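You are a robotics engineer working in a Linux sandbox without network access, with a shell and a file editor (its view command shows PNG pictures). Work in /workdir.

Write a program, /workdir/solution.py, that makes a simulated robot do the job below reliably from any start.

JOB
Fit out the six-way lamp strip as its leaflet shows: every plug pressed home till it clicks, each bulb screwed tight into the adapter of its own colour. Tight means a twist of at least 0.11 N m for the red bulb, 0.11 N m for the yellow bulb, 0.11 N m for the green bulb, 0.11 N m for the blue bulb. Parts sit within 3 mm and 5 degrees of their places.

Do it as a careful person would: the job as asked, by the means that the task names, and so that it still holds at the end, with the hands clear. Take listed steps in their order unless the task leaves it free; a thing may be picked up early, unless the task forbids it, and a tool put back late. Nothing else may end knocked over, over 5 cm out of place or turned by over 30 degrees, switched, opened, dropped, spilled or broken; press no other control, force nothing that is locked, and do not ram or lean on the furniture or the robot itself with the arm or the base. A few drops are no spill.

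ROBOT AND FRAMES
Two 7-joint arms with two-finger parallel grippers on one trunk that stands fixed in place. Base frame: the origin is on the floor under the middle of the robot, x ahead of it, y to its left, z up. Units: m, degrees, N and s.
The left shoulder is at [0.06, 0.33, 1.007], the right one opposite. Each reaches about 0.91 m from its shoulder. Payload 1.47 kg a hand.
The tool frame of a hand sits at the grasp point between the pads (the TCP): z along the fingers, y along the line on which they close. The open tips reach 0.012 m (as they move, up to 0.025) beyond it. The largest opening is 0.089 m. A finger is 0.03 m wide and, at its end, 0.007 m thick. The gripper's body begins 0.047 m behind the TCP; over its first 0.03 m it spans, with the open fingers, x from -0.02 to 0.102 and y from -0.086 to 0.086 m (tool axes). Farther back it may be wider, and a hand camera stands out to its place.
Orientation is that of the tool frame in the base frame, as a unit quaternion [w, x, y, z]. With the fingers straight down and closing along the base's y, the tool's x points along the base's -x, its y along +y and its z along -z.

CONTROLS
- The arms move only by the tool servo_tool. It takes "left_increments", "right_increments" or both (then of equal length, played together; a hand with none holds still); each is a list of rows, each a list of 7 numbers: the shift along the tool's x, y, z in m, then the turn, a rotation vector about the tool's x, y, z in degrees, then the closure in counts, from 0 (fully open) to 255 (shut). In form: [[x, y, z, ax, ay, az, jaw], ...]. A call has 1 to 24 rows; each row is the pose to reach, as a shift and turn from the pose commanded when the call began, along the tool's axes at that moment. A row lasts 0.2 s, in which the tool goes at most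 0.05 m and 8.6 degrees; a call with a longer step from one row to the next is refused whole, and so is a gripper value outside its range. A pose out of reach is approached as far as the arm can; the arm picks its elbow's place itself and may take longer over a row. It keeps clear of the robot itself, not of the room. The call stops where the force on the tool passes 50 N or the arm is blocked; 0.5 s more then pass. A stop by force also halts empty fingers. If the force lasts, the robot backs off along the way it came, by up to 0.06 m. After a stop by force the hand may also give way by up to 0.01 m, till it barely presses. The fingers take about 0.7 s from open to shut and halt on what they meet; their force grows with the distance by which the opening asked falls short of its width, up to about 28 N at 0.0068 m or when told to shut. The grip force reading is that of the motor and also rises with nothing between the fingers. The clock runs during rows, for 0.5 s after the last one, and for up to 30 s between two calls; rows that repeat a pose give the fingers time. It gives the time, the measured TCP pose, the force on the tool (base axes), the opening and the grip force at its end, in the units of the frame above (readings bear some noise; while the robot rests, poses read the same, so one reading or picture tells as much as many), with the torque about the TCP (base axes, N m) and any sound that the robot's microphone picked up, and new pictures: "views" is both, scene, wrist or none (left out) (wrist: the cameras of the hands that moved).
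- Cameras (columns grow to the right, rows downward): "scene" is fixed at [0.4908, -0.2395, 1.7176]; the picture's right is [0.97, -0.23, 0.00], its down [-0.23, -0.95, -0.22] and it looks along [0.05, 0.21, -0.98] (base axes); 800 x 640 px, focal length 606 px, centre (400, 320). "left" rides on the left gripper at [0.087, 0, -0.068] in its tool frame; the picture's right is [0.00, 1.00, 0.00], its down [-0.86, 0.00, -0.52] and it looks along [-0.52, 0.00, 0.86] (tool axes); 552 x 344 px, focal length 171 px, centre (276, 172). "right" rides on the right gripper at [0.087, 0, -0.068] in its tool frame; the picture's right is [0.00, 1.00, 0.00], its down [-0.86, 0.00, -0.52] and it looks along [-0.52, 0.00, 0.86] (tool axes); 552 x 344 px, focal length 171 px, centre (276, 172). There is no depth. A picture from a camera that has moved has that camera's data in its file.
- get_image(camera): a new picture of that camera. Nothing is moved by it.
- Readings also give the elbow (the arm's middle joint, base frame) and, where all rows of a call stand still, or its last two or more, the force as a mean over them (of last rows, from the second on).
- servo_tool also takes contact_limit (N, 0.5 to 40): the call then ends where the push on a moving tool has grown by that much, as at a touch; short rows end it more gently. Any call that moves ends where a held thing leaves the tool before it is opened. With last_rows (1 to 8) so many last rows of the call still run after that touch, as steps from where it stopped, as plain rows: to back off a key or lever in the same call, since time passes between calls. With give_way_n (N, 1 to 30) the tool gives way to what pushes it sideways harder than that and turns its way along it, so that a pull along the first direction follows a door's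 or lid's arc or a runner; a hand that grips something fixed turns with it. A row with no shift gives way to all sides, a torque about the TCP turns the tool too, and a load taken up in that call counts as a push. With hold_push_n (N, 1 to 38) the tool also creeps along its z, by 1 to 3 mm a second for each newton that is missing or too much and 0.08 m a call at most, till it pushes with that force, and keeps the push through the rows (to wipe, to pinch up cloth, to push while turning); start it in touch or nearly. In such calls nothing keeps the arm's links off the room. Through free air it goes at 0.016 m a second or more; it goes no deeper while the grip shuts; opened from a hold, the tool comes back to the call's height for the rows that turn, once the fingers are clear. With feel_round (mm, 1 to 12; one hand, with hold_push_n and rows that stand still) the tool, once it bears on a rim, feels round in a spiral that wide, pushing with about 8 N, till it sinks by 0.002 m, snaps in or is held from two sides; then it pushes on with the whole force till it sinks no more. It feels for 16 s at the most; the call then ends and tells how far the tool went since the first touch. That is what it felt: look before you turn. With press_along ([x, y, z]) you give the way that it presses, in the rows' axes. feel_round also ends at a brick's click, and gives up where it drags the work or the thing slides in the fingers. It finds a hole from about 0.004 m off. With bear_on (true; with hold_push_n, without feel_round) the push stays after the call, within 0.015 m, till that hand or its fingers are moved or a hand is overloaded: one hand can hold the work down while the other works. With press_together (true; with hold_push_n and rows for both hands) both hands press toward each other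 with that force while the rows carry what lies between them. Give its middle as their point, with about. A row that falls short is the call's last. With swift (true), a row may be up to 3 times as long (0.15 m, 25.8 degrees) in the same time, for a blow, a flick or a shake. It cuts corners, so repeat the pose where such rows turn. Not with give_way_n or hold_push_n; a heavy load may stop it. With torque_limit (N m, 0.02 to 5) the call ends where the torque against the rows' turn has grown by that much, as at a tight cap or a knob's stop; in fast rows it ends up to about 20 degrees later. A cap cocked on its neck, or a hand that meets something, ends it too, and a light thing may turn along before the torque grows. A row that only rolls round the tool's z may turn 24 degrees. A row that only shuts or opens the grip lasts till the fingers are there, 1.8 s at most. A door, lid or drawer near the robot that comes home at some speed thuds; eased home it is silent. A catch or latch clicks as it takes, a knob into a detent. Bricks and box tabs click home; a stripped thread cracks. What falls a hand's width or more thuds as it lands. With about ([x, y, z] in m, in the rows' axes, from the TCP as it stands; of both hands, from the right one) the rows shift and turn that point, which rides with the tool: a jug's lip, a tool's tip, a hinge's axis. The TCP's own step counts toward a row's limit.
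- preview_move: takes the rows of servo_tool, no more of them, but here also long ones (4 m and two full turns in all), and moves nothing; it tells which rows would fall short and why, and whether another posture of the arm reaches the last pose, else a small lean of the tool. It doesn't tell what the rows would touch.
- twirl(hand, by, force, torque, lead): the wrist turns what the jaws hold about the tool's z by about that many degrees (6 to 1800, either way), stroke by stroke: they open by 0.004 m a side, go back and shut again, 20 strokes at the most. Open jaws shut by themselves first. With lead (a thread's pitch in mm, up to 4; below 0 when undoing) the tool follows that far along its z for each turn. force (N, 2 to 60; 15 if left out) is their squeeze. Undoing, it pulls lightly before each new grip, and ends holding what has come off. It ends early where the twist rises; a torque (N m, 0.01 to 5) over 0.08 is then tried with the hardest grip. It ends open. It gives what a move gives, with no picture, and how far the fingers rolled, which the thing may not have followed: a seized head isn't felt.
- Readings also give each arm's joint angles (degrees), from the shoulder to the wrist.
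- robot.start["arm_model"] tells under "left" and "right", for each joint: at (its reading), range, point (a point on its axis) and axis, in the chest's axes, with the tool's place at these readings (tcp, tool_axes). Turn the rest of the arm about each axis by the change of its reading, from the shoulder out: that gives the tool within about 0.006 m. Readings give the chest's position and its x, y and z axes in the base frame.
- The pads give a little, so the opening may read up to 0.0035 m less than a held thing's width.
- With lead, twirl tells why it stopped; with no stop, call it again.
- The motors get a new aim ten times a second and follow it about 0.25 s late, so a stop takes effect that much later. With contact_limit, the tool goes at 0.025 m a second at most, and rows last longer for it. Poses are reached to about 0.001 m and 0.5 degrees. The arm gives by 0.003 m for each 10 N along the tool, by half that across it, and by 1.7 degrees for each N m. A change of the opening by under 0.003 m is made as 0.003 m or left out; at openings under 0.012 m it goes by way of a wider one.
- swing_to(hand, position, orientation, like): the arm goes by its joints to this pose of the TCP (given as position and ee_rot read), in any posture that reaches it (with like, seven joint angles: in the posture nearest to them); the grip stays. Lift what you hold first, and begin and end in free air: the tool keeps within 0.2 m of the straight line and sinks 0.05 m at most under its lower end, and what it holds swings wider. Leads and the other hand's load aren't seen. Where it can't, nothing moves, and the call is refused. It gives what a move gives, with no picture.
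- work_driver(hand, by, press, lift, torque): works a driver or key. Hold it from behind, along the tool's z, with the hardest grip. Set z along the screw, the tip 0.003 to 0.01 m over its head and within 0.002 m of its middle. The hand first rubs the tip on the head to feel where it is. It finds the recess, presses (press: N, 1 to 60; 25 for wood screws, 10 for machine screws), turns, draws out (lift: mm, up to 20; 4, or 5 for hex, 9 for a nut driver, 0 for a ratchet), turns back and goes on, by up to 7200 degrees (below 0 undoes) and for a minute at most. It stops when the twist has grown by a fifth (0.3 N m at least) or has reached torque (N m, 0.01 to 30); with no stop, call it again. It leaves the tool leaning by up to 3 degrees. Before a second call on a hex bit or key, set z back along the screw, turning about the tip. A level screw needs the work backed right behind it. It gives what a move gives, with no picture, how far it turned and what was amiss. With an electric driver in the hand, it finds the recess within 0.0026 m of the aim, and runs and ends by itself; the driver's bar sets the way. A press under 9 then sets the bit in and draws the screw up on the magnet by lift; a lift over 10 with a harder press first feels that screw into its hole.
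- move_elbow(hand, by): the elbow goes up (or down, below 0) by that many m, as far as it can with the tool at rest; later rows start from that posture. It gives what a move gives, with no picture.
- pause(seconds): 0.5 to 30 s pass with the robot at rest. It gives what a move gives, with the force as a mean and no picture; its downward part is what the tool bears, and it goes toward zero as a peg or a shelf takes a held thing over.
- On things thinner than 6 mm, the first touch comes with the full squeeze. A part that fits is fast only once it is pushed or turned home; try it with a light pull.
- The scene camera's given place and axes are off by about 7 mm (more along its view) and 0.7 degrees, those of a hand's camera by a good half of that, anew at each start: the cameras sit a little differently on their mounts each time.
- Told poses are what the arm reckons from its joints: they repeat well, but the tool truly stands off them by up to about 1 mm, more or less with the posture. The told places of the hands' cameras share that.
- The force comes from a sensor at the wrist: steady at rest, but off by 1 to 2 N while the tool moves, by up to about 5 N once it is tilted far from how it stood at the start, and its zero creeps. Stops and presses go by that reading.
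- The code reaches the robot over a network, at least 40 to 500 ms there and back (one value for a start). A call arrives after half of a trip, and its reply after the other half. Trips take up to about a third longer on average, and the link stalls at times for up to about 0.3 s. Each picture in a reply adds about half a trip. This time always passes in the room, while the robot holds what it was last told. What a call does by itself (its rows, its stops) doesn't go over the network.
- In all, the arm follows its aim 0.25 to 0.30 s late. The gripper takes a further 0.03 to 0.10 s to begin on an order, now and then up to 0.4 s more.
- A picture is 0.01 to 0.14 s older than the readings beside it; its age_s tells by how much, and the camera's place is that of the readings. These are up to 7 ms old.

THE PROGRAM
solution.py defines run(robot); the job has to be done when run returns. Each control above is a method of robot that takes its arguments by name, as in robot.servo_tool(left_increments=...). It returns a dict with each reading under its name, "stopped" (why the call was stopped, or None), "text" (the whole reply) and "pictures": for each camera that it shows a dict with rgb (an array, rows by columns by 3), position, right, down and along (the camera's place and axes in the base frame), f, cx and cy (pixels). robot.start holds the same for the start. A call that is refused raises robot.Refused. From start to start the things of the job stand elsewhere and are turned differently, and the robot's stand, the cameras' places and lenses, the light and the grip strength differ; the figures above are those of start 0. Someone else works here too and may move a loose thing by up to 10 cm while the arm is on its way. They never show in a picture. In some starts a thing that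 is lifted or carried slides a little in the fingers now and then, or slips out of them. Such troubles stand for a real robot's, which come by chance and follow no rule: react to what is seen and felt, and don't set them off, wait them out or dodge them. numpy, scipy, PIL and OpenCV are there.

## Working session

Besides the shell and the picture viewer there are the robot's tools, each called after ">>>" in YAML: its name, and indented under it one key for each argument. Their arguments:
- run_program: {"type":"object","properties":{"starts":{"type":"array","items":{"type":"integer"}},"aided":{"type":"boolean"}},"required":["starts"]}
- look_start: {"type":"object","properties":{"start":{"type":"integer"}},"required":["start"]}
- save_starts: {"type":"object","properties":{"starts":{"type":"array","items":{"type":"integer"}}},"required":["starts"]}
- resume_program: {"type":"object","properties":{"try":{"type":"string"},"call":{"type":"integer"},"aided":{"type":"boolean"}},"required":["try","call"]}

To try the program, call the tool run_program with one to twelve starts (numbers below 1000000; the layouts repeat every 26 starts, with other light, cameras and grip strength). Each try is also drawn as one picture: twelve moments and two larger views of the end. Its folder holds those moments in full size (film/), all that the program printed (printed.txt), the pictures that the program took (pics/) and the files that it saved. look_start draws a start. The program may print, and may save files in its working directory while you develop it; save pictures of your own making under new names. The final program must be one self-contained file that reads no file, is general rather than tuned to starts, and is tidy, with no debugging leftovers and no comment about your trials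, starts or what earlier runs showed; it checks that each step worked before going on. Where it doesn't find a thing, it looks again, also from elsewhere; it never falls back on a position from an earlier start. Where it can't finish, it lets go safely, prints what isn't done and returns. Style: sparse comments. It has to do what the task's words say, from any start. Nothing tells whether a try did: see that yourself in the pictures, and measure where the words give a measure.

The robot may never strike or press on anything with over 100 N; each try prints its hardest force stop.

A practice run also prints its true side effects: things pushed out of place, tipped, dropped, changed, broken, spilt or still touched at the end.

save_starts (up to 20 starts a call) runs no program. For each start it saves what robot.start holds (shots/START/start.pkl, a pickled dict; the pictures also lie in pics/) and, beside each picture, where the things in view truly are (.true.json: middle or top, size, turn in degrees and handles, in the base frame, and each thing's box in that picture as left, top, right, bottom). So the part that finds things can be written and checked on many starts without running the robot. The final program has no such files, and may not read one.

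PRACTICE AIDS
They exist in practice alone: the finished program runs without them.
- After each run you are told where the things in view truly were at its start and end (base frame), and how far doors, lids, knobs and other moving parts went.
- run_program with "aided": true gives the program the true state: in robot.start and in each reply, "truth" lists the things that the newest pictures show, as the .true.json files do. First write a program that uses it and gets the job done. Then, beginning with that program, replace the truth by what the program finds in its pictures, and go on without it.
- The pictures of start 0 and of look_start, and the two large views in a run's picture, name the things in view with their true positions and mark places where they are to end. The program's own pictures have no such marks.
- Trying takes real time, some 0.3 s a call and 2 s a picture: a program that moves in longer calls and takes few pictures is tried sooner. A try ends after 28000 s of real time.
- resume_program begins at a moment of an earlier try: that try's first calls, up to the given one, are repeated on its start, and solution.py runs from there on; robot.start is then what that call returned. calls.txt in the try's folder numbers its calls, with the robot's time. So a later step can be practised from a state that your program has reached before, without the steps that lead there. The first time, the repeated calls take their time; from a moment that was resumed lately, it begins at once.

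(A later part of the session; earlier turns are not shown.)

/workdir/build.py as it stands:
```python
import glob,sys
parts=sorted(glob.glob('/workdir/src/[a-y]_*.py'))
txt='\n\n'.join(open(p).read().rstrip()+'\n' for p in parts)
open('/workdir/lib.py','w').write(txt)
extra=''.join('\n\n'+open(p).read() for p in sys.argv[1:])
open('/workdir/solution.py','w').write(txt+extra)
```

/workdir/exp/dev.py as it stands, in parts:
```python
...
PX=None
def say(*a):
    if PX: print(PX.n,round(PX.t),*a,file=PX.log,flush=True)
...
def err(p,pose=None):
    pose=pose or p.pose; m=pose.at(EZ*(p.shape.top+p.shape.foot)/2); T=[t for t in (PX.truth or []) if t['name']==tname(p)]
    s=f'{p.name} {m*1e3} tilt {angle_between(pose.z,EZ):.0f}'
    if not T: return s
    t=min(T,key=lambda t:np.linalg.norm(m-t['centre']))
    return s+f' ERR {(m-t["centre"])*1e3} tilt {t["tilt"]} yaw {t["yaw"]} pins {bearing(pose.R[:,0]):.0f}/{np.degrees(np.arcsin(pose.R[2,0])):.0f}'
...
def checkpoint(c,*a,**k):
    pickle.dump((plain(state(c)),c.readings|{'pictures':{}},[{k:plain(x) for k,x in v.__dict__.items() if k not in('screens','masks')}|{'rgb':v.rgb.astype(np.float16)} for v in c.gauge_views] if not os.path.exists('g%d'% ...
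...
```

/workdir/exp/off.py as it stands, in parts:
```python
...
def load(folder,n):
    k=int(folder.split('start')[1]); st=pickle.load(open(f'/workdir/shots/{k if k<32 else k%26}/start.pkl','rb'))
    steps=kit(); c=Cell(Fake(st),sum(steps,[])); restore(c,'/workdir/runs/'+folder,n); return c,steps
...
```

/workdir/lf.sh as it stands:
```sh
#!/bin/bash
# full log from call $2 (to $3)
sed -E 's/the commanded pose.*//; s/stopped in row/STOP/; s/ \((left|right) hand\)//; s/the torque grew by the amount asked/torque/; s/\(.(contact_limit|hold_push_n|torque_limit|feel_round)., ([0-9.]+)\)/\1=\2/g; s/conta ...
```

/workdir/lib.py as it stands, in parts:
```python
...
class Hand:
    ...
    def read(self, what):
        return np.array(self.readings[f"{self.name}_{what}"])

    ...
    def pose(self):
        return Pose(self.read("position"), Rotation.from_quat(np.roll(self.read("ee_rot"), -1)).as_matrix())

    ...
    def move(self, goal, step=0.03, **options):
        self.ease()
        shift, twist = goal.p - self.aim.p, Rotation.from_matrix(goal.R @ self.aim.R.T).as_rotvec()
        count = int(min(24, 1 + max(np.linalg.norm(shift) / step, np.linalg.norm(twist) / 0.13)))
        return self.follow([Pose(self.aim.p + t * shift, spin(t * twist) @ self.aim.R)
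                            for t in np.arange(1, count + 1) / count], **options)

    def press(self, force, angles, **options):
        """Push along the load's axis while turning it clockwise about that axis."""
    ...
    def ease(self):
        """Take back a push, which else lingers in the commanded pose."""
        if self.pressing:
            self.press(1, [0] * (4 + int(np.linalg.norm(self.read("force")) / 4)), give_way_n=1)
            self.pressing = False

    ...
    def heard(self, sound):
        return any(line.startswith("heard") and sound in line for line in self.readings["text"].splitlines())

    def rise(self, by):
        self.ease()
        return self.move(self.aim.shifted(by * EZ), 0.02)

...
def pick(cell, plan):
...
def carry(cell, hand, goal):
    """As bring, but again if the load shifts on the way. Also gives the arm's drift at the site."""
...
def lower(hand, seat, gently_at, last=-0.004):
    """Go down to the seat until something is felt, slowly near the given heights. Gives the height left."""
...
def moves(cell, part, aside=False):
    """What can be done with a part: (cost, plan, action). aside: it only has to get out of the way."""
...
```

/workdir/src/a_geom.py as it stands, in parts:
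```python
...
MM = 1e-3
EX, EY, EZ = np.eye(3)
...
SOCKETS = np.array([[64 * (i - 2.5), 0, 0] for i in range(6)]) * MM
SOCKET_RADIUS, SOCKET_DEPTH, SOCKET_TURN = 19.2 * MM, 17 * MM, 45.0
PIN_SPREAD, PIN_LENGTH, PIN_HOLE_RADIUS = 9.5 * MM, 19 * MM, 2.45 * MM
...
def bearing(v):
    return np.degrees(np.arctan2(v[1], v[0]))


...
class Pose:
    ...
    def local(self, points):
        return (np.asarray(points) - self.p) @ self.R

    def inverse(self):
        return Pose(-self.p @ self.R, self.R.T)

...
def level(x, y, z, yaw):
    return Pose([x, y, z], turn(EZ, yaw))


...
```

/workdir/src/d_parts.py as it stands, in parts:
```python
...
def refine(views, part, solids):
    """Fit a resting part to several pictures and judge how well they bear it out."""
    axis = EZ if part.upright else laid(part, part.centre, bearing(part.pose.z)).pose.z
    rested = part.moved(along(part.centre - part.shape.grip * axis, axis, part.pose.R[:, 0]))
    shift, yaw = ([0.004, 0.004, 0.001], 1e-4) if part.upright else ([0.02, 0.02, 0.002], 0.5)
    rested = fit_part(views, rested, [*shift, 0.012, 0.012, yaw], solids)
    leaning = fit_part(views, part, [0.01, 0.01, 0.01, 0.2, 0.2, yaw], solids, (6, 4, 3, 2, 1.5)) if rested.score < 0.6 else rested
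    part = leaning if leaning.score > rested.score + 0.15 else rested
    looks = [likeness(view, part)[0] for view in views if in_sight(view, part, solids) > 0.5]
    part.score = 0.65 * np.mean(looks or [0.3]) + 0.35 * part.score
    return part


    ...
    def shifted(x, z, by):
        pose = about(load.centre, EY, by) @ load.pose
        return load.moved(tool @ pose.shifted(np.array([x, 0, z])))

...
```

>>> run_program:
  starts: [1,2,3,5]
  aided: true

```text
start 1: the program ran to its end; ended at 1260 s after 629 calls; force stops 0; side effects: none; picture: runs/024_start1/film.png
truly, at the start (base frame, m): dome night light middle [0.485, -0.191, 0.753], turned -155.0 degrees; dome night light middle [0.28, -0.469, 0.753], turned -46.0 degrees; red bulb adapter middle [0.345, -0.158, 0.777], turned -90.0 degrees; yellow bulb adapter middle [0.277, -0.171, 0.75], turned 85.0 degrees; green bulb adapter middle [0.482, -0.455, 0.751], turned -173.0 degrees; blue bulb adapter middle [0.328, -0.569, 0.75], turned -167.0 degrees; red bulb middle [0.292, -0.387, 0.749], turned 129.0 degrees; yellow bulb middle [0.491, -0.339, 0.749], turned 51.0 degrees; green bulb middle [0.261, -0.309, 0.749], turned -152.0 degrees; blue bulb middle [0.425, -0.576, 0.749], turned -52.0 degrees; spacer sleeve middle [0.335, -0.745, 0.745], turned -90.0 degrees; stand post middle [0.4, -0.66, 0.8], turned -90.0 degrees; clamp knob middle [0.33, -0.835, 0.741], turned -90.0 degrees; stopper rod middle [0.458, -0.66, 0.806], turned -90.0 degrees; swing arm middle [0.41, -0.838, 0.741], turned -96.0 degrees; hopper cover middle [0.35, -0.955, 0.742], turned -90.0 degrees
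truly, at the end (base frame, m): dome night light middle [0.566, -0.234, 0.781], turned -45.0 degrees; dome night light middle [0.565, -0.426, 0.781], turned 135.0 degrees; red bulb adapter middle [0.426, -0.245, 0.777], turned 162.0 degrees; yellow bulb adapter middle [0.426, -0.415, 0.777], turned 27.0 degrees; green bulb adapter middle [0.482, -0.455, 0.751], turned -173.0 degrees; blue bulb adapter middle [0.328, -0.569, 0.75], turned -167.0 degrees; red bulb middle [0.292, -0.387, 0.749], turned 129.0 degrees; yellow bulb middle [0.491, -0.339, 0.749], turned 51.0 degrees; green bulb middle [0.261, -0.309, 0.749], turned -152.0 degrees; blue bulb middle [0.425, -0.576, 0.749], turned -52.0 degrees; spacer sleeve middle [0.335, -0.745, 0.745], turned -90.0 degrees
the pins of the night light do not find their holes
the pins of the night light do not find their holes
the pins of the night light do not find their holes
the pins of the red adapter do not find their holes
the pins of the red adapter do not find their holes
the pins of the red adapter do not find their holes
no clear way for the arm
the pins of the red adapter do not find their holes
the pins of the red adapter do not find their holes
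the pins of the yellow adapter do not find their holes
the pins of the yellow adapter do not find their holes
the pins of the yellow adapter do not find their holes
the pins of the yellow adapter do not find their holes
the pins of the red adapter do not find their holes
the pins of the yellow adapter do not find their holes
Not done: red adapter, yellow adapter, green adapter, blue adapter, red bulb, yellow bulb, green bulb, blue bulb

start 2: the program ran to its end; ended at 343 s after 154 calls; force stops 0; side effects: none; picture: runs/024_start2/film.png
truly, at the start (base frame, m): dome night light middle [0.417, -0.094, 0.754], turned -166.0 degrees; dome night light middle [0.423, 0.197, 0.752], turned -43.0 degrees; red bulb adapter middle [0.238, 0.08, 0.75], turned -89.0 degrees; yellow bulb adapter middle [0.694, -0.158, 0.75], turned -95.0 degrees; green bulb adapter middle [0.636, -0.013, 0.752], turned 135.0 degrees; blue bulb adapter middle [0.471, -0.147, 0.75], turned 99.0 degrees; red bulb middle [0.6, -0.222, 0.749], turned -139.0 degrees; yellow bulb middle [0.498, 0.11, 0.749], turned -49.0 degrees; green bulb middle [0.381, 0.036, 0.772], turned -45.0 degrees; blue bulb middle [0.594, 0.033, 0.749], turned 58.0 degrees; lamp strip leaflet middle [0.73, 0.224, 0.863], turned -42.0 degrees; stand post middle [0.714, -0.219, 0.8], turned -45.0 degrees; stopper rod middle [0.755, -0.178, 0.806], turned -45.0 degrees
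truly, at the end (base frame, m): dome night light middle [0.417, -0.094, 0.754], turned -166.0 degrees; dome night light middle [0.665, 0.063, 0.781], turned 0.0 degrees; red bulb adapter middle [0.238, 0.08, 0.75], turned -89.0 degrees; yellow bulb adapter middle [0.694, -0.158, 0.75], turned -95.0 degrees; green bulb adapter middle [0.636, -0.013, 0.752], turned 135.0 degrees; blue bulb adapter middle [0.471, -0.147, 0.75], turned 99.0 degrees; red bulb middle [0.6, -0.222, 0.749], turned -139.0 degrees; yellow bulb middle [0.498, 0.11, 0.749], turned -49.0 degrees; green bulb middle [0.381, 0.036, 0.772], turned -45.0 degrees; blue bulb middle [0.594, 0.033, 0.749], turned 58.0 degrees
the night light is not where it was
the night light is not where it was
the night light is not where it was
the night light is not where it was
the night light is not where it was
the night light is not where it was
the night light is not where it was
the night light is not where it was
the night light is not where it was
the night light is not where it was
Not done: night light, red adapter, yellow adapter, green adapter, blue adapter, red bulb, yellow bulb, green bulb, blue bulb

start 3: the program ran to its end; ended at 1476 s after 676 calls; force stops 0; side effects: none; picture: runs/024_start3/film.png
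truly, at the start (base frame, m): dome night light middle [0.761, -0.198, 0.753], turned 78.0 degrees; dome night light middle [0.443, 0.081, 0.753], turned -135.0 degrees; red bulb adapter middle [0.337, -0.008, 0.75], turned 55.0 degrees; yellow bulb adapter middle [0.569, -0.11, 0.777], turned -45.0 degrees; green bulb adapter middle [0.646, -0.087, 0.75], turned -42.0 degrees; blue bulb adapter middle [0.411, -0.152, 0.75], turned -62.0 degrees; red bulb middle [0.696, -0.353, 0.749], turned 172.0 degrees; yellow bulb middle [0.572, -0.01, 0.749], turned -114.0 degrees; green bulb middle [0.452, -0.105, 0.772], turned -45.0 degrees; blue bulb middle [0.588, -0.331, 0.749], turned -96.0 degrees; stand post middle [0.785, -0.361, 0.8], turned -45.0 degrees; stopper rod middle [0.826, -0.32, 0.806], turned -45.0 degrees; lamp strip leaflet middle [0.824, 0.071, 0.863], turned -49.0 degrees; spacer sleeve middle [0.799, -0.467, 0.745], turned -45.0 degrees
truly, at the end (base frame, m): dome night light middle [0.736, -0.079, 0.781], turned -180.0 degrees; dome night light middle [0.601, 0.057, 0.781], turned 180.0 degrees; red bulb adapter middle [0.555, 0.102, 0.785], turned 0.0 degrees; yellow bulb adapter middle [0.646, 0.012, 0.785], turned 0.0 degrees; green bulb adapter middle [0.691, -0.033, 0.785], turned 180.0 degrees; blue bulb adapter middle [0.782, -0.124, 0.785], turned 180.0 degrees; red bulb middle [0.556, 0.102, 0.841], turned 137.0 degrees; yellow bulb middle [0.646, 0.012, 0.841], turned -88.0 degrees; green bulb middle [0.691, -0.034, 0.841], turned 27.0 degrees; blue bulb middle [0.782, -0.124, 0.841], turned -90.0 degrees
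the green adapter did not click
the pins of the red adapter do not find their holes
the pins of the red adapter do not find their holes
the pins of the red adapter do not find their holes
The lamp strip is fitted out.

start 5: the program ran to its end; ended at 689 s after 409 calls; force stops 0; side effects: none; picture: runs/024_start5/film.png
truly, at the start (base frame, m): dome night light middle [0.732, -0.177, 0.753], turned 66.0 degrees; dome night light middle [0.466, -0.215, 0.753], turned 71.0 degrees; red bulb adapter middle [0.379, -0.147, 0.75], turned -59.0 degrees; yellow bulb adapter middle [0.631, -0.088, 0.75], turned -100.0 degrees; green bulb adapter middle [0.592, -0.031, 0.75], turned 132.0 degrees; blue bulb adapter middle [0.737, -0.327, 0.75], turned 11.0 degrees; red bulb middle [0.537, 0.03, 0.749], turned -44.0 degrees; yellow bulb middle [0.568, -0.301, 0.749], turned 147.0 degrees; green bulb middle [0.46, 0.089, 0.749], turned -71.0 degrees; blue bulb middle [0.658, -0.385, 0.749], turned -134.0 degrees; stand post middle [0.785, -0.361, 0.8], turned -45.0 degrees; stopper rod middle [0.826, -0.32, 0.806], turned -45.0 degrees; lamp strip leaflet middle [0.82, 0.051, 0.863], turned -44.0 degrees
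truly, at the end (base frame, m): dome night light middle [0.736, -0.078, 0.781], turned -180.0 degrees; dome night light middle [0.601, 0.057, 0.781], turned 180.0 degrees; red bulb adapter middle [0.556, 0.102, 0.785], turned -180.0 degrees; yellow bulb adapter middle [0.646, 0.012, 0.785], turned -180.0 degrees; green bulb adapter middle [0.691, -0.033, 0.785], turned -180.0 degrees; blue bulb adapter middle [0.775, -0.12, 0.794], turned -146.0 degrees; red bulb middle [0.525, 0.015, 0.749], turned -115.0 degrees; yellow bulb middle [0.568, -0.301, 0.749], turned 147.0 degrees; green bulb middle [0.46, 0.089, 0.749], turned -71.0 degrees; blue bulb middle [0.658, -0.385, 0.749], turned -134.0 degrees
the blue adapter did not click
the blue adapter did not click
no way to take the blue adapter
not found: blue adapter
no way to take the blue adapter
no way to take the blue adapter
no way to take the blue adapter
no way to take the blue adapter
no way to take the blue adapter
no way to take the blue adapter
not found: blue adapter
no way to take the blue adapter
Not done: blue adapter, red bulb, yellow bulb, green bulb, blue bulb
```

```bash
cd /workdir; ./lf.sh 024_start1 10 75 | grep -vE "swing| look |== check|servo [1-3] \[" | cut -c1-150
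```

```text
10 14 gauge right [ 385.4 -329.6 753.5] -90.0 [ 0.1 180. 25. ] [ 0.8 -1.1 0.3 4. -5.6 0.9] [315,251,174] 0.8s
10 14 found night light [ 279.9 -468.2 752.9] tilt 90 ERR [-0.1 0.8 -0.1] tilt 90 yaw -46.0 pins -136/-0
10 14 found night light [ 484.9 -191.4 753.6] tilt 90 ERR [-0.1 -0.4 0.6] tilt 90 yaw -155.0 pins -155/0
10 14 found red adapter [ 345.2 -157.2 776. ] tilt 1 ERR [ 0.2 0.8 -1. ] tilt 0 yaw -90.0 pins -90/-1
10 14 found yellow adapter [ 276.9 -170.4 750.5] tilt 89 ERR [-0.1 0.6 0.5] tilt 90 yaw 85.0 pins -5/0
10 14 found green adapter [ 483.1 -454.7 748.1] tilt 90 ERR [ 1.1 0.3 -2.9] tilt 90 yaw -173.0 pins 7/0
10 14 found blue adapter [ 328.6 -569.2 747.6] tilt 90 ERR [ 0.6 -0.2 -2.4] tilt 90 yaw -167.0 pins 103/0
10 14 found red bulb [ 291.8 -387.1 749.1] tilt 78 ERR [-0.2 -0.1 0.1] tilt 78 yaw 129.0 pins -6/0
10 14 found yellow bulb [ 491.4 -339.2 748.7] tilt 78 ERR [ 0.4 -0.2 -0.3] tilt 78 yaw 51.0 pins 6/-0
10 14 found green bulb [ 261. -308.6 749.8] tilt 78 ERR [0. 0.4 0.8] tilt 78 yaw -152.0 pins -154/-0
10 14 found blue bulb [ 425.8 -575.8 748.6] tilt 78 ERR [ 0.8 0.2 -0.4] tilt 78 yaw -52.0 pins -142/-0
10 14 14.9s
10 14 plan lay_down 0 night light right cost 3.12 slant -102 roll -20 open 52 2.5s
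14 36 review night light [ 280.2 -468.5 753.3] tilt 89 ERR [0.2 0.5 0.3] tilt 90 yaw -46.0 pins -135/0
14 36 inspect night light [ 280.2 -468.5 753.3] tilt 89 ERR [0.2 0.5 0.3] tilt 90 yaw -46.0 pins 23/88
14 36 NOTE pick night light right cost 2.95 slant -102 depth 14
17 42 review night light [ 280.4 -468.6 753.6] tilt 89 ERR [0.4 0.4 0.6] tilt 90 yaw -46.0 pins 17/88
18 45.7 r servo 12 cl=6 [ 270.8 -466. 768.7] g 51.9 F [-0.4,-0.2,0.1] T [0.03,-0.06,-0.03] 
21 49 load [-0.3 0. 19.2] [-57.1 0. 5.2] night light [ 281.4 -467. 790. ] tilt 83 ERR [ 0.4 -0. -1. ] tilt 86 yaw 1.0 pins -32/83
23 53 load [-0.6 0.1 19.5] [-57.1 0. 5. ] night light [ 386. -481.8 801.9] tilt 90 ERR [ 1. 0.2 -1.1] tilt 93 yaw 10.0 pins -1/75
24 55.9 r servo 13 cl=3 [ 383.3 -471.8 796.9] g 46.8 F [-0.1,0.1,0.4] T [-0.01,-0.04,-0.01] STOP 10: force; 
24 56 lower -> 0.6
26 58 plan stand_up 0 night light right cost 1.26 slant 66 roll 0 open 59 1.9s
30 65 review night light [ 393.1 -484.4 777.5] tilt 89 ERR [ 0.1 -0.4 -0.5] tilt 90 yaw 0.0 pins -2/75
30 65 inspect night light [ 393.1 -484.4 777.5] tilt 89 ERR [ 0.1 -0.4 -0.5] tilt 90 yaw 0.0 pins -1/53
30 65 NOTE pick night light right cost 1.19 slant 58 depth 19
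34 70 review night light [ 393.1 -484.2 777.2] tilt 90 ERR [ 0.1 -0.2 -0.8] tilt 90 yaw 0.0 pins -0/53
35 73.1 r servo 12 cl=6 [ 393.3 -464.8 787.5] g 58.9 F [0.2,-0.1,0.4] T [0.04,0.02,-0.02] 
38 76 load [-0.8 -0.1 13.4] [ 48.7 -0. -30.2] night light [ 393. -484.8 815.9] tilt 90 ERR [-0. -0.8 -1.1] tilt 90 yaw 0.0 pins -0/53
41 82 load [-0.7 0. 16.7] [ 48.9 -0. -29.8] night light [ 425.1 -418.4 799. ] tilt 0 ERR [ 0.1 -0.4 -1. ] tilt 2 yaw 117.0 pins 120/0
42 85.9 r servo 18 cl=3 [ 427.3 -402. 794.1] g 46.0 F [-0.5,-0.7,1.2] T [0.15,-0.03,0.05] STOP 16: force; 
42 86 lower -> 0.9
44 89 plan plug_in 30 night light right cost 0.82 slant 0 roll 0 open 59 0.9s
44 89 NOTE pick night light right cost 0.82 slant 0 depth 31
49 94 review night light [ 426.7 -414.3 771.9] tilt 0 ERR [ 0.7 0.7 -1.1] tilt 0 yaw 116.0 pins 120/-0
50 97.5 r servo 12 cl=6 [ 426.1 -414.6 801.8] g 58.9 F [0.3,-0.2,0.0] T [0.03,0.05,0.0] 
53 100 load [-0.1 0. 16.9] [ -0.1 -0. -57.3] night light [ 427. -414.5 811.9] tilt 0 ERR [ 1. 0.5 -0.1] tilt 0 yaw 116.0 pins 120/-0
55 102 load [ 0.2 -0. 16.7] [ -0.1 -0. -57.3] night light [ 565.8 -426.1 820. ] tilt 0 ERR [ 0.8 -0.1 -1. ] tilt 0 yaw 131.0 pins 135/-0
57 105.3 r servo 10 cl=3 [ 566. -425.9 827.3] g 46.0 F [0.0,-0.2,0.5] T [0.02,0.0,0.0] STOP 7: force; 
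57 105 lower -> 18.7
58 107.9 r servo 18 push=5 tl=0.06 [ 565.7 -425.4 822.2] g 46.0 F [0.2,-0.1,0.9] T [-0.02,-0.01,0.1] STOP 10: torque; 
59 110.1 r servo 8 push=26 [ 565.9 -425.7 809.4] g 46.0 F [-3.1,0.2,23.3] T [0.05,0.28,-0.02] heard: snap
59 110 twist -0.019
60 112.5 r servo 9 push=1 [ 564.8 -425.3 809.6] g 46.0 F [1.1,0.0,0.2] T [0.01,0.07,-0.01] 
62 115 plan lay_down 0 night light right cost 4.05 slant 90 roll -10 open 59 1.1s
66 120 review night light [ 485.1 -191.2 752.6] tilt 90 ERR [ 0.1 -0.2 -0.4] tilt 90 yaw -155.0 pins -154/0
66 120 inspect night light [ 485.1 -191.2 752.6] tilt 90 ERR [ 0.1 -0.2 -0.4] tilt 90 yaw -155.0 pins -154/53
66 120 NOTE pick night light right cost 4.79 slant 90 depth 14
69 126 review night light [ 484.9 -191. 752.4] tilt 90 ERR [-0.1 0. -0.6] tilt 90 yaw -155.0 pins -154/53
70 129.6 r servo 12 cl=6 [ 480.2 -173.5 771.8] g 59.3 F [0.1,0.0,0.1] T [0.0,0.01,0.0] 
73 133 load [-5.2 -0.1 20. ] [57.3 0. 0.2] night light [ 485.3 -191.3 792.4] tilt 90 ERR [ 0.3 -0.3 -0.6] tilt 90 yaw -154.0 pins -154/52
75 135 load [-5.4 -0.1 20.1] [57.3 0.1 0.3] night light [ 386.1 -271.3 801.9] tilt 90 ERR [ 0.1 -0.3 -1.1] tilt 90 yaw 180.0 pins -180/45
```

```bash
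cd /workdir && ./lf.sh 024_start1 90 175 | grep -E "NOTE|inspect|load|push=[57]|feel|SETB|lower|push=26" | sed -E 's/load \[[^]]*\] \[[^]]*\]//; s/ g [0-9.]+//' | cut -c1-140
```

```text
91 163  night light [ 386.3 -270.5 817.6] tilt 90 ERR [ 0.3 0.5 -0.4] tilt 90 yaw -180.0 pins -180/45
94 168  night light [ 346. -243.5 801.7] tilt 0 ERR [1. 0.5 0.7] tilt 0 yaw -75.0 pins -75/0
95 171 lower -> 2.3
97 174 NOTE pick night light right cost 1.03 slant -12 depth 31
105 186  night light [ 345.4 -243.8 813.1] tilt 0 ERR [0.4 0.2 1.1] tilt 0 yaw -75.0 pins -75/0
107 188  night light [ 565.9 -234.1 820.5] tilt 0 ERR [-0.1 -0.1 0.5] tilt 0 yaw -50.0 pins -45/0
109 192 lower -> 19.9
110 195.7 r servo 18 push=5 tl=0.06 [ 567.1 -230.2 827.5] F [-2.2,-1.0,6.3] T [-0.13,0.14,0.03] 
114 202 lower -> 20.0
115 207.3 r servo 24 push=5 tl=0.06 [ 569.6 -230.9 827.4] F [0.8,1.4,3.5] T [0.0,-0.04,0.02] 
119 214 lower -> 19.9
120 219.9 r servo 24 push=5 tl=0.06 [ 567.4 -229.1 827.4] F [0.0,0.2,5.5] T [-0.02,0.07,0.02] 
122 222 SETBACK the pins of the night light do not find their holes
126 226  night light [ 425.4 -244.2 800.6] tilt 0 ERR [-0.6 -0.2 -0.4] tilt 1 yaw -80.0 pins -15/0
127 230 lower -> 1.9
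132 235 NOTE pick night light right cost 1.60 slant 0 depth 31
140 250  night light [ 427.3 -243. 813. ] tilt 0 ERR [ 0.3 -0. 1. ] tilt 0 yaw -80.0 pins -15/-0
142 252  night light [ 565.1 -232.5 822.3] tilt 0 ERR [0.1 0.5 0.3] tilt 0 yaw -110.0 pins -45/-0
144 256 lower -> 19.8
145 261.2 r servo 18 push=5 tl=0.06 [ 567.1 -233. 827. ] F [1.5,0.6,3.6] T [-0.03,-0.06,0.01] 
149 267 lower -> 19.9
150 273.9 r servo 24 push=5 tl=0.06 [ 567.9 -234.2 826.8] F [-0.3,0.3,5.7] T [-0.07,0.01,0.02] 
154 281 lower -> 19.9
155 286.1 r servo 24 push=5 tl=0.06 [ 565.7 -231.4 827. ] F [0.3,-0.6,4.6] T [-0.11,-0.07,0.01] 
157 288 SETBACK the pins of the night light do not find their holes
161 292  night light [ 425.9 -244.1 800.6] tilt 0 ERR [-0.1 -0.1 0.6] tilt 0 yaw -125.0 pins -0/0
162 296 lower -> 2.0
167 302 NOTE pick night light right cost 2.00 slant 0 depth 31
175 318  night light [ 426.3 -243.2 813.1] tilt 0 ERR [0.3 0.8 1.1] tilt 0 yaw -125.0 pins -0/0
```

```bash
cd /workdir && cat > exp/plugs.py <<'E'
import re,sys,glob,numpy as np
def nums(s): return [float(x) for x in re.findall(r'-?\d+\.?\d*',s)]
for d in sys.argv[1:]:
    L=open(d+'/log.txt').read().split('\n'); on=False; last=None; out=[]
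    for l in L:
        if 'NOTE pick' in l:
            if out: print(*out)
            on='depth 31' in l; out=[d[5:],l.split()[0],*l.split('pick ')[1].split()[:2],'sl'+l.split('slant ')[1].split()[0]] if on else []; first=True; load=None
        if not on: continue
        if ' load ' in l and 'ERR' in l: load=l
        m=re.search(r'\[([^\]]*)\] g',l)
        if m: prev,last=last,np.array(nums(m.group(1)))
        if 'lower ->' in l and on:
            if first and load:
                e=nums(load.split('ERR')[1]); out.append('err(%.1f %.1f) ang%+.0f'%(e[0],e[1],(e[5]-e[4]+90)%180-90)); first=False
            out.append('| L'+l.split('-> ')[1])
        if 'hold_push_n' in l and "('hold_push_n', 1)" not in l:
            f=re.search(r"hold_push_n', (\d+)",l).group(1); st=re.search(r'in row (\d+)',l)
            out.append(f"p{f}{'f' if 'feel' in l else ''}:dz{last[2]-prev[2]:.1f},w{np.hypot(*(last-prev)[:2]):.1f}"+(f',stop{st.group(1)}' if st else '')+(' SNAP' if 'snap' in l else ''))
        if 'SETBACK' in l or 'checkpoint' in l: print(*out); out=[]; on=False
E
python3 exp/plugs.py runs/024_*
```

```text
024_start1 44 night light sl0 err(0.8 -0.1) ang+4 | L18.7 p5:dz-5.1,w0.6,stop10 p26:dz-12.8,w0.4 SNAP
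024_start1 97 night light sl-12 err(-0.1 -0.1) ang+5 | L19.9 p5:dz-0.1,w2.1 | L20.0 p5:dz-0.3,w3.8 | L19.9 p5:dz-0.2,w3.9
024_start1 132 night light sl0 err(0.1 0.5) ang+65 | L19.8 p5:dz0.1,w1.7 | L19.9 p5:dz-0.2,w1.2 | L19.9 p5:dz0.0,w1.5
024_start1 167 night light sl0 err(-0.4 0.1) ang-56 | L20.6 p5:dz0.1,w1.1 | L20.4 p5:dz0.1,w0.8 | L20.5 p5:dz0.0,w0.5
024_start1 202 night light sl12 err(0.6 0.6) ang+4 | L19.2 p5:dz-4.2,w1.3,stop10 p26:dz-13.9,w1.6 SNAP
024_start1 218 red adapter sl0 err(-0.1 0.1) ang+6 | L19.4 p5:dz-0.4,w0.4 | L19.5 p5:dz-0.4,w0.6 | L19.5 p5:dz-0.5,w1.9
024_start1 251 red adapter sl12 err(0.2 0.2) ang+66 | L18.7 p5:dz0.0,w2.2 | L18.8 p5:dz0.0,w4.2 | L18.9 p5:dz-0.2,w4.1
024_start1 285 red adapter sl-12 err(-0.0 -0.1) ang-54 | L19.0 p5:dz-0.1,w1.4 | L19.2 p5:dz-0.3,w3.9 | L19.2 p5:dz-0.2,w4.2
024_start1 338 red adapter sl0 err(0.8 -0.2) ang+5 | L19.0 p5:dz-0.2,w0.6 | L18.6 p5:dz0.1,w1.3 | L22.1 p5:dz-0.2,w1.4
024_start1 370 red adapter sl12 err(0.6 -0.5) ang+64 | L18.7 p5:dz0.0,w0.6 | L18.7 p5:dz0.0,w1.9 | L18.6 p5:dz-0.1,w2.2
024_start1 424 yellow adapter sl12 err(1.0 -0.1) ang-1 | L18.7 p5:dz-0.2,w0.4 | L18.8 p5:dz-0.3,w1.7 | L18.7 p5:dz-0.2,w1.9
024_start1 459 yellow adapter sl0 err(0.9 1.2) ang+62 | L16.7 p5:dz0.0,w0.6 | L16.8 p5:dz0.0,w0.9 | L16.9 p5:dz-0.2,w0.4
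024_start1 491 yellow adapter sl-12 err(0.5 0.2) ang-58 | L19.0 p5:dz0.1,w0.8 | L19.0 p5:dz0.1,w2.2 | L19.0 p5:dz0.0,w1.2
024_start1 525 yellow adapter sl12 err(0.1 -0.1) ang+3 | L18.3 p5:dz0.0,w0.6 | L18.6 p5:dz-0.3,w2.3 | L18.2 p5:dz0.1,w1.4,stop18 p7f:dz-1.0,w1.5
024_start1 560 red adapter sl0 err(0.2 0.9) ang-57 | L19.2 p5:dz-0.2,w1.1 | L19.1 p5:dz-0.1,w0.7 | L19.3 p5:dz-0.2,w0.8
024_start1 594 yellow adapter sl-12 err(0.8 -0.0) ang+63 | L19.2 p5:dz-0.2,w3.5 | L19.3 p5:dz-0.3,w5.2 | L19.1 p5:dz0.1,w5.1
024_start2 29 night light sl0 err(-0.7 -0.1) ang-4 | L19.1 p5:dz-3.7,w0.9,stop15 p26:dz-9.0,w4.1 p34:dz-8.1,w2.1 SNAP
024_start3 37 night light sl0 err(0.3 -0.8) ang+1 | L19.7 p5:dz-0.1,w0.6 | L19.6 p5:dz-3.9,w1.3,stop14 p26:dz-14.9,w3.6 SNAP
024_start3 85 night light sl12 err(-0.3 -0.9) ang-1 | L19.5 p5:dz-3.9,w2.0,stop13 p26:dz-8.5,w3.4 p34:dz-8.3,w0.9 SNAP
024_start3 104 yellow adapter sl0 err(0.4 -1.3) ang+0 | L19.5 p5:dz-5.5,w1.4,stop12 p26:dz-13.0,w1.4 SNAP
024_start3 140 green adapter sl12 err(-0.7 -0.7) ang+2 | L15.5 p26:dz-1.4,w3.9 p34:dz-13.3,w2.7
024_start3 166 green adapter sl24 err(-0.0 -0.3) ang-10 | L15.8 p5:dz-4.7,w4.2,stop18 p26:dz-13.5,w2.0 SNAP
024_start3 204 red adapter sl0 err(-0.1 -0.2) ang+1 | L18.8 p5:dz-0.4,w0.2 | L18.6 p5:dz-0.2,w1.3 | L18.6 p5:dz0.0,w1.4
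024_start3 242 red adapter sl0 err(0.4 -1.5) ang+60 | L19.2 p5:dz0.2,w1.0 | L19.2 p5:dz0.0,w0.8 | L19.1 p5:dz0.2,w0.4
024_start3 277 red adapter sl0 err(0.2 -1.7) ang-60 | L19.0 p5:dz-0.2,w1.1 | L18.8 p5:dz0.0,w0.9 | L18.8 p5:dz0.1,w1.2
024_start3 312 red adapter sl0 err(0.5 -0.2) ang+0 | L17.6 p5:dz-3.6,w1.2,stop13 p26:dz-14.4,w2.7 SNAP
024_start3 368 blue adapter sl24 err(-0.1 -1.9) ang+1 | L18.0 p5:dz-3.9,w2.6,stop12 p26:dz-14.4,w3.9 SNAP
024_start5 29 night light sl0 err(0.5 -0.5) ang-2 | L19.2 p5:dz-5.3,w0.4,stop13 p26:dz-12.8,w0.9 SNAP
024_start5 67 night light sl12 err(0.5 0.0) ang-5 | L19.5 p5:dz-5.4,w0.8,stop15 p26:dz-12.5,w0.9 SNAP
024_start5 102 red adapter sl0 err(0.0 -0.5) ang-1 | L19.2 p5:dz-5.0,w1.1,stop13 p26:dz-13.3,w0.9 SNAP
024_start5 152 blue adapter sl24 err(0.5 -0.6) ang-12 | L14.4 p26:dz-0.8,w3.8 p34:dz-8.6,w0.7
024_start5 227 yellow adapter sl0 err(-0.1 -0.3) ang+4 | L18.7 p5:dz-5.0,w0.9,stop10 p26:dz-13.2,w0.9 SNAP
024_start5 266 green adapter sl12 err(-0.8 -0.4) ang-2 | L15.9 p5:dz-3.8,w1.2,stop14 p26:dz-14.4,w1.2 SNAP
024_start5 292 blue adapter sl24 err(-0.3 0.2) ang-28 | L15.1 p26:dz-0.3,w2.2 p34:dz0.1,w1.0,stop8
```

```bash
cd /workdir && grep -rhi -E "feel|felt" runs/00[4-9]*/printed.txt runs/01*/printed.txt runs/024*/log.txt | cut -c1-420 | head -12; ./lf.sh 024_start3 140 157 | grep -vE "swing| look " | cut -c1-175;  ./lf.sh 024_start5 152 172 | grep -vE "swing| look " | cut -c1-175
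```

```text
--- feel 2.5 0 0 [576.6 151.5 832.4] 25.7
--- feel 0 2 7 [575.  154.6 833.2] 32.5
--- feel 1 1 14 [576.5 153.2 833.1] 46.8
     549 1102.0 r servo 2 ('hold_push_n', 7) ('feel_round', 3) [ 563.1 -299.3  837.2] g 40.6 F [2.3, 3.8, 4.6] T [0.31, -0.11, 0.06]  the right tool went since the first touch: [0.0009, -0.0015, -0.0008]
140 301.5 r servo 3 [ 620.1 -178.2 847.7] g 48.4 F [-1.2,-0.9,1.8] T [-0.1,0.15,0.02] 
140 302 == checkpoint
140 302 plan plug_in 30 green adapter right cost 1.32 slant 12 roll 0 open 53 3.1s
140 302 NOTE pick green adapter right cost 1.32 slant 12 depth 31
141 305.9 r servo 1 [ 620.3 -178.2 847.6] g 53.6 F [-1.0,-0.9,1.8] T [-0.09,0.16,0.02] 
144 310 review green adapter [ 630. -173. 775.5] tilt 0 ERR [ 0. -1. -1.5] tilt 0 yaw -137.0 pins -135/0
145 314.1 r servo 12 cl=6 [ 628.3 -175.5 816.5] g 53.6 F [-0.1,0.0,0.6] T [0.0,0.0,0.0] 
146 315.6 r servo 1 [ 628. -175.5 816.2] g 40.8 F [0.2,-0.1,0.8] T [0.0,0.01,0.0] 
147 317.1 r servo 3 [ 628.6 -175.1 857.4] g 40.8 F [0.5,0.2,-0.1] T [-0.03,0.07,0.0] 
148 317 load [-0.8 0.1 20.4] [ 12.6 -0. -55.9] green adapter [ 630.9 -173.9 816.2] tilt 1 ERR [-0.1 -0.9 -0.8] tilt 0 yaw -137.0 pins -135/1
151 321 load [-1.7 0.2 22. ] [ 12.4 -0. -55.9] green adapter [690.3 -34.7 822.4] tilt 0 ERR [-0.7 -0.7 -3.6] tilt 0 yaw 178.0 pins -180/-0
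152 323.5 r servo 3 [687.5 -34.9 850.7] g 40.8 F [0.0,-0.1,0.0] T [0.02,0.01,0.01] 
153 326.4 r servo 10 cl=3 [688.5 -35.4 842.3] g 40.8 F [0.2,0.1,0.8] T [-0.03,0.02,0.0] STOP 10: force; 
153 326 lower -> 15.5
154 328.9 r servo 8 push=26 [692.2 -34.2 840.9] g 40.8 F [-2.9,-2.1,24.2] T [-0.2,0.04,0.0] 
154 329 twist 0.011
155 331.4 r servo 8 push=34 [694.9 -34.3 827.6] g 40.3 F [1.3,-1.0,28.2] T [-0.15,-0.08,0.02] 
155 331 twist 0.027
156 334.5 r servo 11 push=1 [694. -35.6 827.8] g 40.3 F [2.8,1.0,0.6] T [0.03,-0.17,-0.02] 
157 335.8 r servo 1 [693.5 -35.4 827.4] g 48.4 F [0.0,-0.2,0.4] T [0.03,0.01,0.0] 
152 276.8 r servo 3 [ 629.1 -172.7 863.2] g 47.5 F [-0.2,0.0,-0.1] T [0.01,-0.05,-0.04] 
152 277 == checkpoint
152 277 plan plug_in 30 blue adapter right cost 1.59 slant 24 roll 0 open 53 3.0s
152 277 NOTE pick blue adapter right cost 1.59 slant 24 depth 31
153 280.8 r servo 1 [ 629.3 -172.6 863.2] g 52.9 F [-0.1,0.1,0.0] T [0.0,-0.04,-0.03] 
155 282 review blue adapter [ 630.7 -171.4 775.3] tilt 0 ERR [ 0.7 -0.4 -1.7] tilt 0 yaw -93.0 pins -105/-0
156 285.5 r servo 12 cl=6 [ 632.2 -178.1 819.6] g 52.9 F [-0.1,0.0,-0.3] T [0.02,-0.04,-0.02] 
157 287.0 r servo 1 [ 632.3 -178.1 819.6] g 40.8 F [-0.2,0.1,-0.2] T [0.02,-0.06,-0.02] 
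158 288.2 r servo 3 [ 632.6 -178.3 859.9] g 40.8 F [0.0,0.2,-0.4] T [-0.02,-0.02,-0.02] 
159 288 load [-4.4 -0.1 26.7] [ 23.2 0. -52.4] blue adapter [ 631.3 -171.9 813.5] tilt 0 ERR [ 0.3 -0.9 -3.5] tilt 0 yaw -93.0 pins -105/-0
162 292 load [-5.3 -0.1 27.4] [ 22.9 0. -52.5] blue adapter [ 782.5 -123.6 824.8] tilt 0 ERR [ 0.5 -0.6 -4.2] tilt 0 yaw -168.0 pins -180/-0
163 293.3 r servo 3 [ 777.6 -127.7 855.8] g 40.8 F [-0.2,0.3,-0.6] T [-0.04,-0.06,-0.03] 
164 296.1 r servo 10 cl=3 [ 777.9 -127.9 845.7] g 40.8 F [0.2,0.0,0.4] T [0.0,-0.07,-0.01] STOP 10: force; 
164 296 lower -> 14.4
165 298.3 r servo 8 push=26 [ 781.4 -126.5 844.9] g 41.3 F [-3.4,-0.3,24.7] T [0.21,0.0,0.02] 
165 298 twist 0.002
166 300.5 r servo 8 push=34 [ 780.9 -127. 836.3] g 40.8 F [-2.6,-0.4,29.8] T [0.2,-0.09,0.02] 
166 300 twist 0.008
167 303.3 r servo 11 push=1 [ 774.3 -128.4 836.7] g 40.8 F [-0.1,0.2,1.3] T [0.01,-0.03,-0.01] 
168 304.3 r servo 1 [ 774.7 -127.5 836.6] g 47.5 F [0.1,0.1,0.2] T [-0.03,0.0,-0.02] 
169 305.5 r servo 3 [ 774.6 -128.4 883.9] g 47.5 F [0.1,0.1,-0.1] T [-0.03,0.0,-0.01] 
169 306 SETBACK the blue adapter did not click
169 306 == checkpoint
172 310 found yellow adapter [631. -88.3 749.1] tilt 90 ERR [ 0. -0.3 -0.9] tilt 90 yaw -100.0 pins 80/-0
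172 310 found green adapter [593. -30.2 748.9] tilt 90 ERR [ 1. 0.8 -1.1] tilt 90 yaw 132.0 pins -49/-0
172 310 found blue adapter MISSING
172 310 found red bulb [525.3 15.5 747.6] tilt 78 ERR [ 0.3 0.5 -1.4] tilt 79 yaw -115.0 pins -122/0
172 310 found yellow bulb [ 569.2 -301.1 747.6] tilt 78 ERR [ 1.2 -0.1 -1.4] tilt 78 yaw 147.0 pins 12/-0
172 310 found green bulb [460.5 89.6 747.6] tilt 78 ERR [ 0.5 0.6 -1.4] tilt 78 yaw -71.0 pins -160/-0
172 310 found blue bulb [ 659. -385.1 747.6] tilt 78 ERR [ 1. -0.1 -1.4] tilt 78 yaw -134.0 pins 136/0
172 310 1.7s
```

```bash
cd /workdir && python3 - <<'E'
def sub(p,a,b,n=1):
    s=open(p).read(); assert s.count(a)>=1,(p,a); open(p,'w').write(s.replace(a,b) if n==0 else s.replace(a,b,n))
sub('src/d_parts.py','([0.004, 0.004, 0.001], 1e-4)','([0.004, 0.004, 0.0002], 1e-4)')
E
cat > exp/e12.py <<'E'
RESUME=('024_start1',218)
def ONWARD(cell,steps):
    part=cell.parts[2]
    _,plan,action=moves(cell,part)[0]; hand=plan.hand
    pick(cell,plan); pose,drift=carry(cell,hand,plan.goal); checkpoint(cell)
    home,load=drift.inverse()@pose,hand.load
    def height(): return (hand.pose@load.pose).p[2]-home.p[2]
    for dx,dy,a in ((0,0,6),(2,0,6),(0,2.5,11),(-2,-2,0),(2,1,14),(1,-1,-4),(0,0,20),(0,0,6)):
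        seat=home@level(dx*MM,dy*MM,0,a)@load.pose.inverse()
        hand.move(seat.shifted(.03*EZ),.01)
        floor=lower(hand,seat.shifted(0*EZ),[PIN_LENGTH,PIN_LENGTH-.004],PIN_LENGTH-.007); t=PX.t
        hand.press(14,[0,0],feel_round=4)
        say('NOTE',dx,dy,a-6,'floor %.1f sank %.1f'%(floor*1e3,(floor-height())*1e3),'t %.1f'%(PX.t-t),home.local((hand.pose@load.pose).p)*1e3,hand.read('force'),hand.read('wrist_torque')*100,hand.heard('snap'),hand.readings['stopped'],[l for l in hand.readings['text'].split('\n') if 'feel' in l or 'felt' in l or 'touch' in l])
        hand.rise(.027-height())
E
python3 build.py exp/dev.py exp/e12.py
```

```text
(no output)
```

>>> resume_program:
  try: "024_start1"
  call: 218
  aided: true

```text
start 1: the program ran to its end; ended at 562 s after 47 calls; force stops 0; side effects: ls adapter0 is still touched; picture: runs/025_start1/film.png
truly, at the start (base frame, m): dome night light middle [0.485, -0.191, 0.753], turned -155.0 degrees; dome night light middle [0.28, -0.469, 0.753], turned -46.0 degrees; red bulb adapter middle [0.345, -0.158, 0.777], turned -90.0 degrees; yellow bulb adapter middle [0.277, -0.171, 0.75], turned 85.0 degrees; green bulb adapter middle [0.482, -0.455, 0.751], turned -173.0 degrees; blue bulb adapter middle [0.328, -0.569, 0.75], turned -167.0 degrees; red bulb middle [0.292, -0.387, 0.749], turned 129.0 degrees; yellow bulb middle [0.491, -0.339, 0.749], turned 51.0 degrees; green bulb middle [0.261, -0.309, 0.749], turned -152.0 degrees; blue bulb middle [0.425, -0.576, 0.749], turned -52.0 degrees; spacer sleeve middle [0.335, -0.745, 0.745], turned -90.0 degrees; stand post middle [0.4, -0.66, 0.8], turned -90.0 degrees; clamp knob middle [0.33, -0.835, 0.741], turned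 -90.0 degrees; stopper rod middle [0.458, -0.66, 0.806], turned -90.0 degrees; swing arm middle [0.41, -0.838, 0.741], turned -96.0 degrees; hopper cover middle [0.35, -0.955, 0.742], turned -90.0 degrees
truly, at the end (base frame, m): dome night light middle [0.566, -0.234, 0.781], turned -45.0 degrees; dome night light middle [0.565, -0.426, 0.781], turned 135.0 degrees; red bulb adapter middle [0.563, -0.168, 0.812], turned -39.0 degrees; yellow bulb adapter middle [0.277, -0.171, 0.75], turned 85.0 degrees; green bulb adapter middle [0.482, -0.455, 0.751], turned -173.0 degrees; blue bulb adapter middle [0.328, -0.569, 0.75], turned -167.0 degrees; red bulb middle [0.292, -0.387, 0.749], turned 129.0 degrees; yellow bulb middle [0.491, -0.339, 0.749], turned 51.0 degrees; green bulb middle [0.261, -0.309, 0.749], turned -152.0 degrees; blue bulb middle [0.425, -0.576, 0.749], turned -52.0 degrees; lamp strip leaflet middle [0.722, -0.309, 0.863], turned -89.0 degrees
```

```bash
cd /workdir && W=260 ./lf.sh 025_start1 | grep -E "NOTE|load|review"
```

```text
218 0 NOTE pick red adapter right cost 0.67 slant 0 depth 31
221 403 review red adapter [ 345.1 -157.7 775.6] tilt 0 ERR [ 0.1 0.3 -1.4] tilt 0 yaw -90.0 pins -90/0
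225 409 load [-0.3 -0.1 14. ] [ 1. 0. -57.3] red adapter [ 345.2 -157.4 814.6] tilt 1 ERR [ 0.2 0.6 -0.4] tilt 0 yaw -88.0 pins -90/1
227 411 load [-0.5 -0.1 14.3] [ 0.9 -0.1 -57.3] red adapter [ 566.5 -170.1 825. ] tilt 0 ERR [ 0.5 -0.1 -1. ] tilt 1 yaw -43.0 pins -45/-0
230 432 NOTE 0 0 0 floor 19.2 sank 0.7 t 17.2 [ 5.1 -5.4 18.5] [2.2 1.1 7.7] [ -1. -12. -3.] False None ['the right tool went since the first touch: [-0.0008,-0.008,-0.0007]']
235 455 NOTE 2 0 0 floor 18.3 sank 5.7 t 17.2 [ 0.7 -0.1 12.6] [-2.2 1.1 4.4] [ -4. 21. -22.] False None ['the right tool went since the first touch: [0.0008,-0.001,-0.0056]']
240 471 NOTE 0 2.5 5 floor 17.8 sank -0.0 t 11.0 [-1.8 -5.1 17.8] [ 1.6 -0.9 8. ] [-16. -5. 0.] False None ['the right tool went since the first touch: [-0.0087,-0.0044,0.0]']
245 483 NOTE -2 -2 -6 floor 13.6 sank 8.9 t 5.3 [-2.3 0.6 4.7] [ 1.3 -0.1 0.4] [ 3. -14. -6.] False STOP 2: it sank and bears again,or is held from two sides; 
249 505 NOTE 2 1 8 floor 18.0 sank 0.6 t 17.2 [ 2.8 1.7 17.4] [0.1 0.1 7.1] [2. 9. 3.] False None ['the right tool went since the first touch: [0.0007,-0.0009,-0.0006]']
254 514 NOTE 1 -1 -10 floor 13.5 sank 9.2 t 3.0 [ 0.9 -0.4 4.3] [0.3 0.3 0.6] [1. 2. 5.] False STOP 2: it sank and bears again,or is held from two sides; 
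258 536 NOTE 0 0 14 floor 17.6 sank 0.3 t 17.2 [ 0.5 0.5 17.3] [2.1 1.4 6.4] [ 9. -11. -4.] False None ['the right tool went since the first touch: [-0.0002,-0.0009,-0.0001]']
263 560 NOTE 0 0 0 floor 16.7 sank 1.4 t 17.2 [-1.7 0.1 15.3] [1.8 0.7 7.2] [ -1. -15. -12.] False None ['the right tool went since the first touch: [-0.0012,0.0014,-0.0014]']
```

```bash
cd /workdir && ls runs/025_start1/cp*; cat > exp/e12.py <<'E'
RESUME=('025_start1',227)
def ONWARD(cell,steps):
    hand=cell.hands[1]; load=hand.load
    home=cell.bench.strip@level(*(SOCKETS[0]-SOCKET_DEPTH*EZ),SOCKET_TURN)
    if (hand.pose@load.pose).R[:,0]@home.R[:,0]<0: home=home@level(0,0,0,180)
    def height(): return (hand.pose@load.pose).p[2]-home.p[2]
    def down(dx,dy,a):
        seat=home@level(dx*MM,dy*MM,0,a)@load.pose.inverse()
        hand.move(seat.shifted(.0225*EZ),.01)
        return lower(hand,seat,[PIN_LENGTH,PIN_LENGTH-.004],PIN_LENGTH-.007)
    for g in ((0,-1,-2),(-1,-2,-2),(1,-1,-2),(0,0,-2)):
        f=down(*g)
        if f<.0155: break
        hand.rise(.003)
    hand.press(8,[0]*8,give_way_n=1); hand.ease()
    now=home.inverse()@hand.pose@load.pose; say('NOTE true',g,now.p*1e3,bearing(now.R[:,0]))
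    home=home@level(*now.p[:2],0,bearing(now.R[:,0])); hand.rise(.0225-height())
    for v in 'ABC':
        row=[]
        for dx,dy in ((1.2,0),(0,1.2),(-1.2,0),(0,-1.2),(2,0),(0,2),(-2,0),(0,-2),(1.4,1.4),(-1.4,1.4),(2.8,0),(0,2.8)):
            floor=down(dx,dy,16)
            o={'A':dict(torque_limit=.06,give_way_n=2),'B':dict(torque_limit=.04),'C':dict(torque_limit=.06)}[v]
            free=hand.press(8 if v=='C' else 5,np.linspace(0,32,18),**o); s=floor-height(); a=bearing((home.inverse()@hand.pose@load.pose).R[:,0])
            if not free: hand.press(9,[-2,-4,-6,-6,-6,-6],give_way_n=2,torque_limit=.1)
            row.append(f'({dx},{dy}) {"-" if free else "S"}{a:.0f} {s*1e3:.1f}>{(floor-height())*1e3:.1f}')
            hand.rise(.0225-height())
        say('NOTE',v,' | '.join(row))
E
python3 build.py exp/dev.py exp/e12.py; cp runs/024_start1/g3 runs/025_start1/g3.old 2>/dev/null; cat runs/025_start1/g*
```

```text
runs/025_start1/cp227.pkl
227 10 26 44 62 78 97 122 132 157 167 192 202 218 242 251 276 285 310 319 
```

>>> resume_program:
  try: "025_start1"
  call: 227

```text
start 1: the program ran to its end; ended at 777 s after 185 calls; force stops 0; side effects: ls adapter0 is still touched; picture: runs/026_start1/film.png
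truly, at the start (base frame, m): dome night light middle [0.485, -0.191, 0.753], turned -155.0 degrees; dome night light middle [0.28, -0.469, 0.753], turned -46.0 degrees; red bulb adapter middle [0.345, -0.158, 0.777], turned -90.0 degrees; yellow bulb adapter middle [0.277, -0.171, 0.75], turned 85.0 degrees; green bulb adapter middle [0.482, -0.455, 0.751], turned -173.0 degrees; blue bulb adapter middle [0.328, -0.569, 0.75], turned -167.0 degrees; red bulb middle [0.292, -0.387, 0.749], turned 129.0 degrees; yellow bulb middle [0.491, -0.339, 0.749], turned 51.0 degrees; green bulb middle [0.261, -0.309, 0.749], turned -152.0 degrees; blue bulb middle [0.425, -0.576, 0.749], turned -52.0 degrees; spacer sleeve middle [0.335, -0.745, 0.745], turned -90.0 degrees; stand post middle [0.4, -0.66, 0.8], turned -90.0 degrees; clamp knob middle [0.33, -0.835, 0.741], turned -90.0 degrees; stopper rod middle [0.458, -0.66, 0.806], turned -90.0 degrees; swing arm middle [0.41, -0.838, 0.741], turned -96.0 degrees; hopper cover middle [0.35, -0.955, 0.742], turned -90.0 degrees
truly, at the end (base frame, m): dome night light middle [0.566, -0.234, 0.781], turned -45.0 degrees; dome night light middle [0.565, -0.426, 0.781], turned 135.0 degrees; red bulb adapter middle [0.567, -0.168, 0.803], turned -60.0 degrees; yellow bulb adapter middle [0.277, -0.171, 0.75], turned 85.0 degrees; green bulb adapter middle [0.482, -0.455, 0.751], turned -173.0 degrees; blue bulb adapter middle [0.328, -0.569, 0.75], turned -167.0 degrees; red bulb middle [0.292, -0.387, 0.749], turned 129.0 degrees; yellow bulb middle [0.491, -0.339, 0.749], turned 51.0 degrees; green bulb middle [0.261, -0.309, 0.749], turned -152.0 degrees; blue bulb middle [0.425, -0.576, 0.749], turned -52.0 degrees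; lamp strip leaflet middle [0.722, -0.309, 0.863], turned -89.0 degrees
```

```bash
cd /workdir && W=460 ./lf.sh 026_start1 | grep -E "NOTE|load|review"
```

```text
231 419 NOTE true (0,-1,-2) [ 0.2 -1. 11.4] -2.00237617375332
292 526 NOTE A (1.2,0) S0 4.5>5.9 | (0,1.2) S-2 3.8>6.4 | (-1.2,0) S0 4.9>6.1 | (0,-1.2) S0 4.8>6.3 | (2,0) S-0 4.2>6.1 | (0,2) --16 0.5>0.5 | (-2,0) S-0 4.3>5.6 | (0,-2) S-1 3.9>5.7 | (1.4,1.4) --16 0.5>0.5 | (-1.4,1.4) --16 0.3>0.3 | (2.8,0) S-0 5.4>7.3 | (0,2.8) --15 0.5>0.5
352 647 NOTE B (1.2,0) S0 5.5>6.0 | (0,1.2) --16 0.5>0.5 | (-1.2,0) S0 5.4>6.4 | (0,-1.2) S-3 4.9>6.4 | (2,0) S-3 5.5>6.6 | (0,2) --16 0.3>0.3 | (-2,0) S-3 5.0>7.4 | (0,-2) S-3 5.4>5.9 | (1.4,1.4) --16 0.6>0.6 | (-1.4,1.4) --16 0.4>0.4 | (2.8,0) S-3 5.5>7.3 | (0,2.8) --16 0.1>0.1
412 777 NOTE C (1.2,0) --16 0.1>0.1 | (0,1.2) --16 -0.0>-0.0 | (-1.2,0) --16 0.3>0.3 | (0,-1.2) S-3 6.6>8.8 | (2,0) --16 0.2>0.2 | (0,2) --16 0.1>0.1 | (-2,0) --16 0.2>0.2 | (0,-2) S-3 6.0>9.2 | (1.4,1.4) --16 -0.2>-0.2 | (-1.4,1.4) --16 -0.0>-0.0 | (2.8,0) --16 0.8>0.8 | (0,2.8) --16 -0.0>-0.0
```

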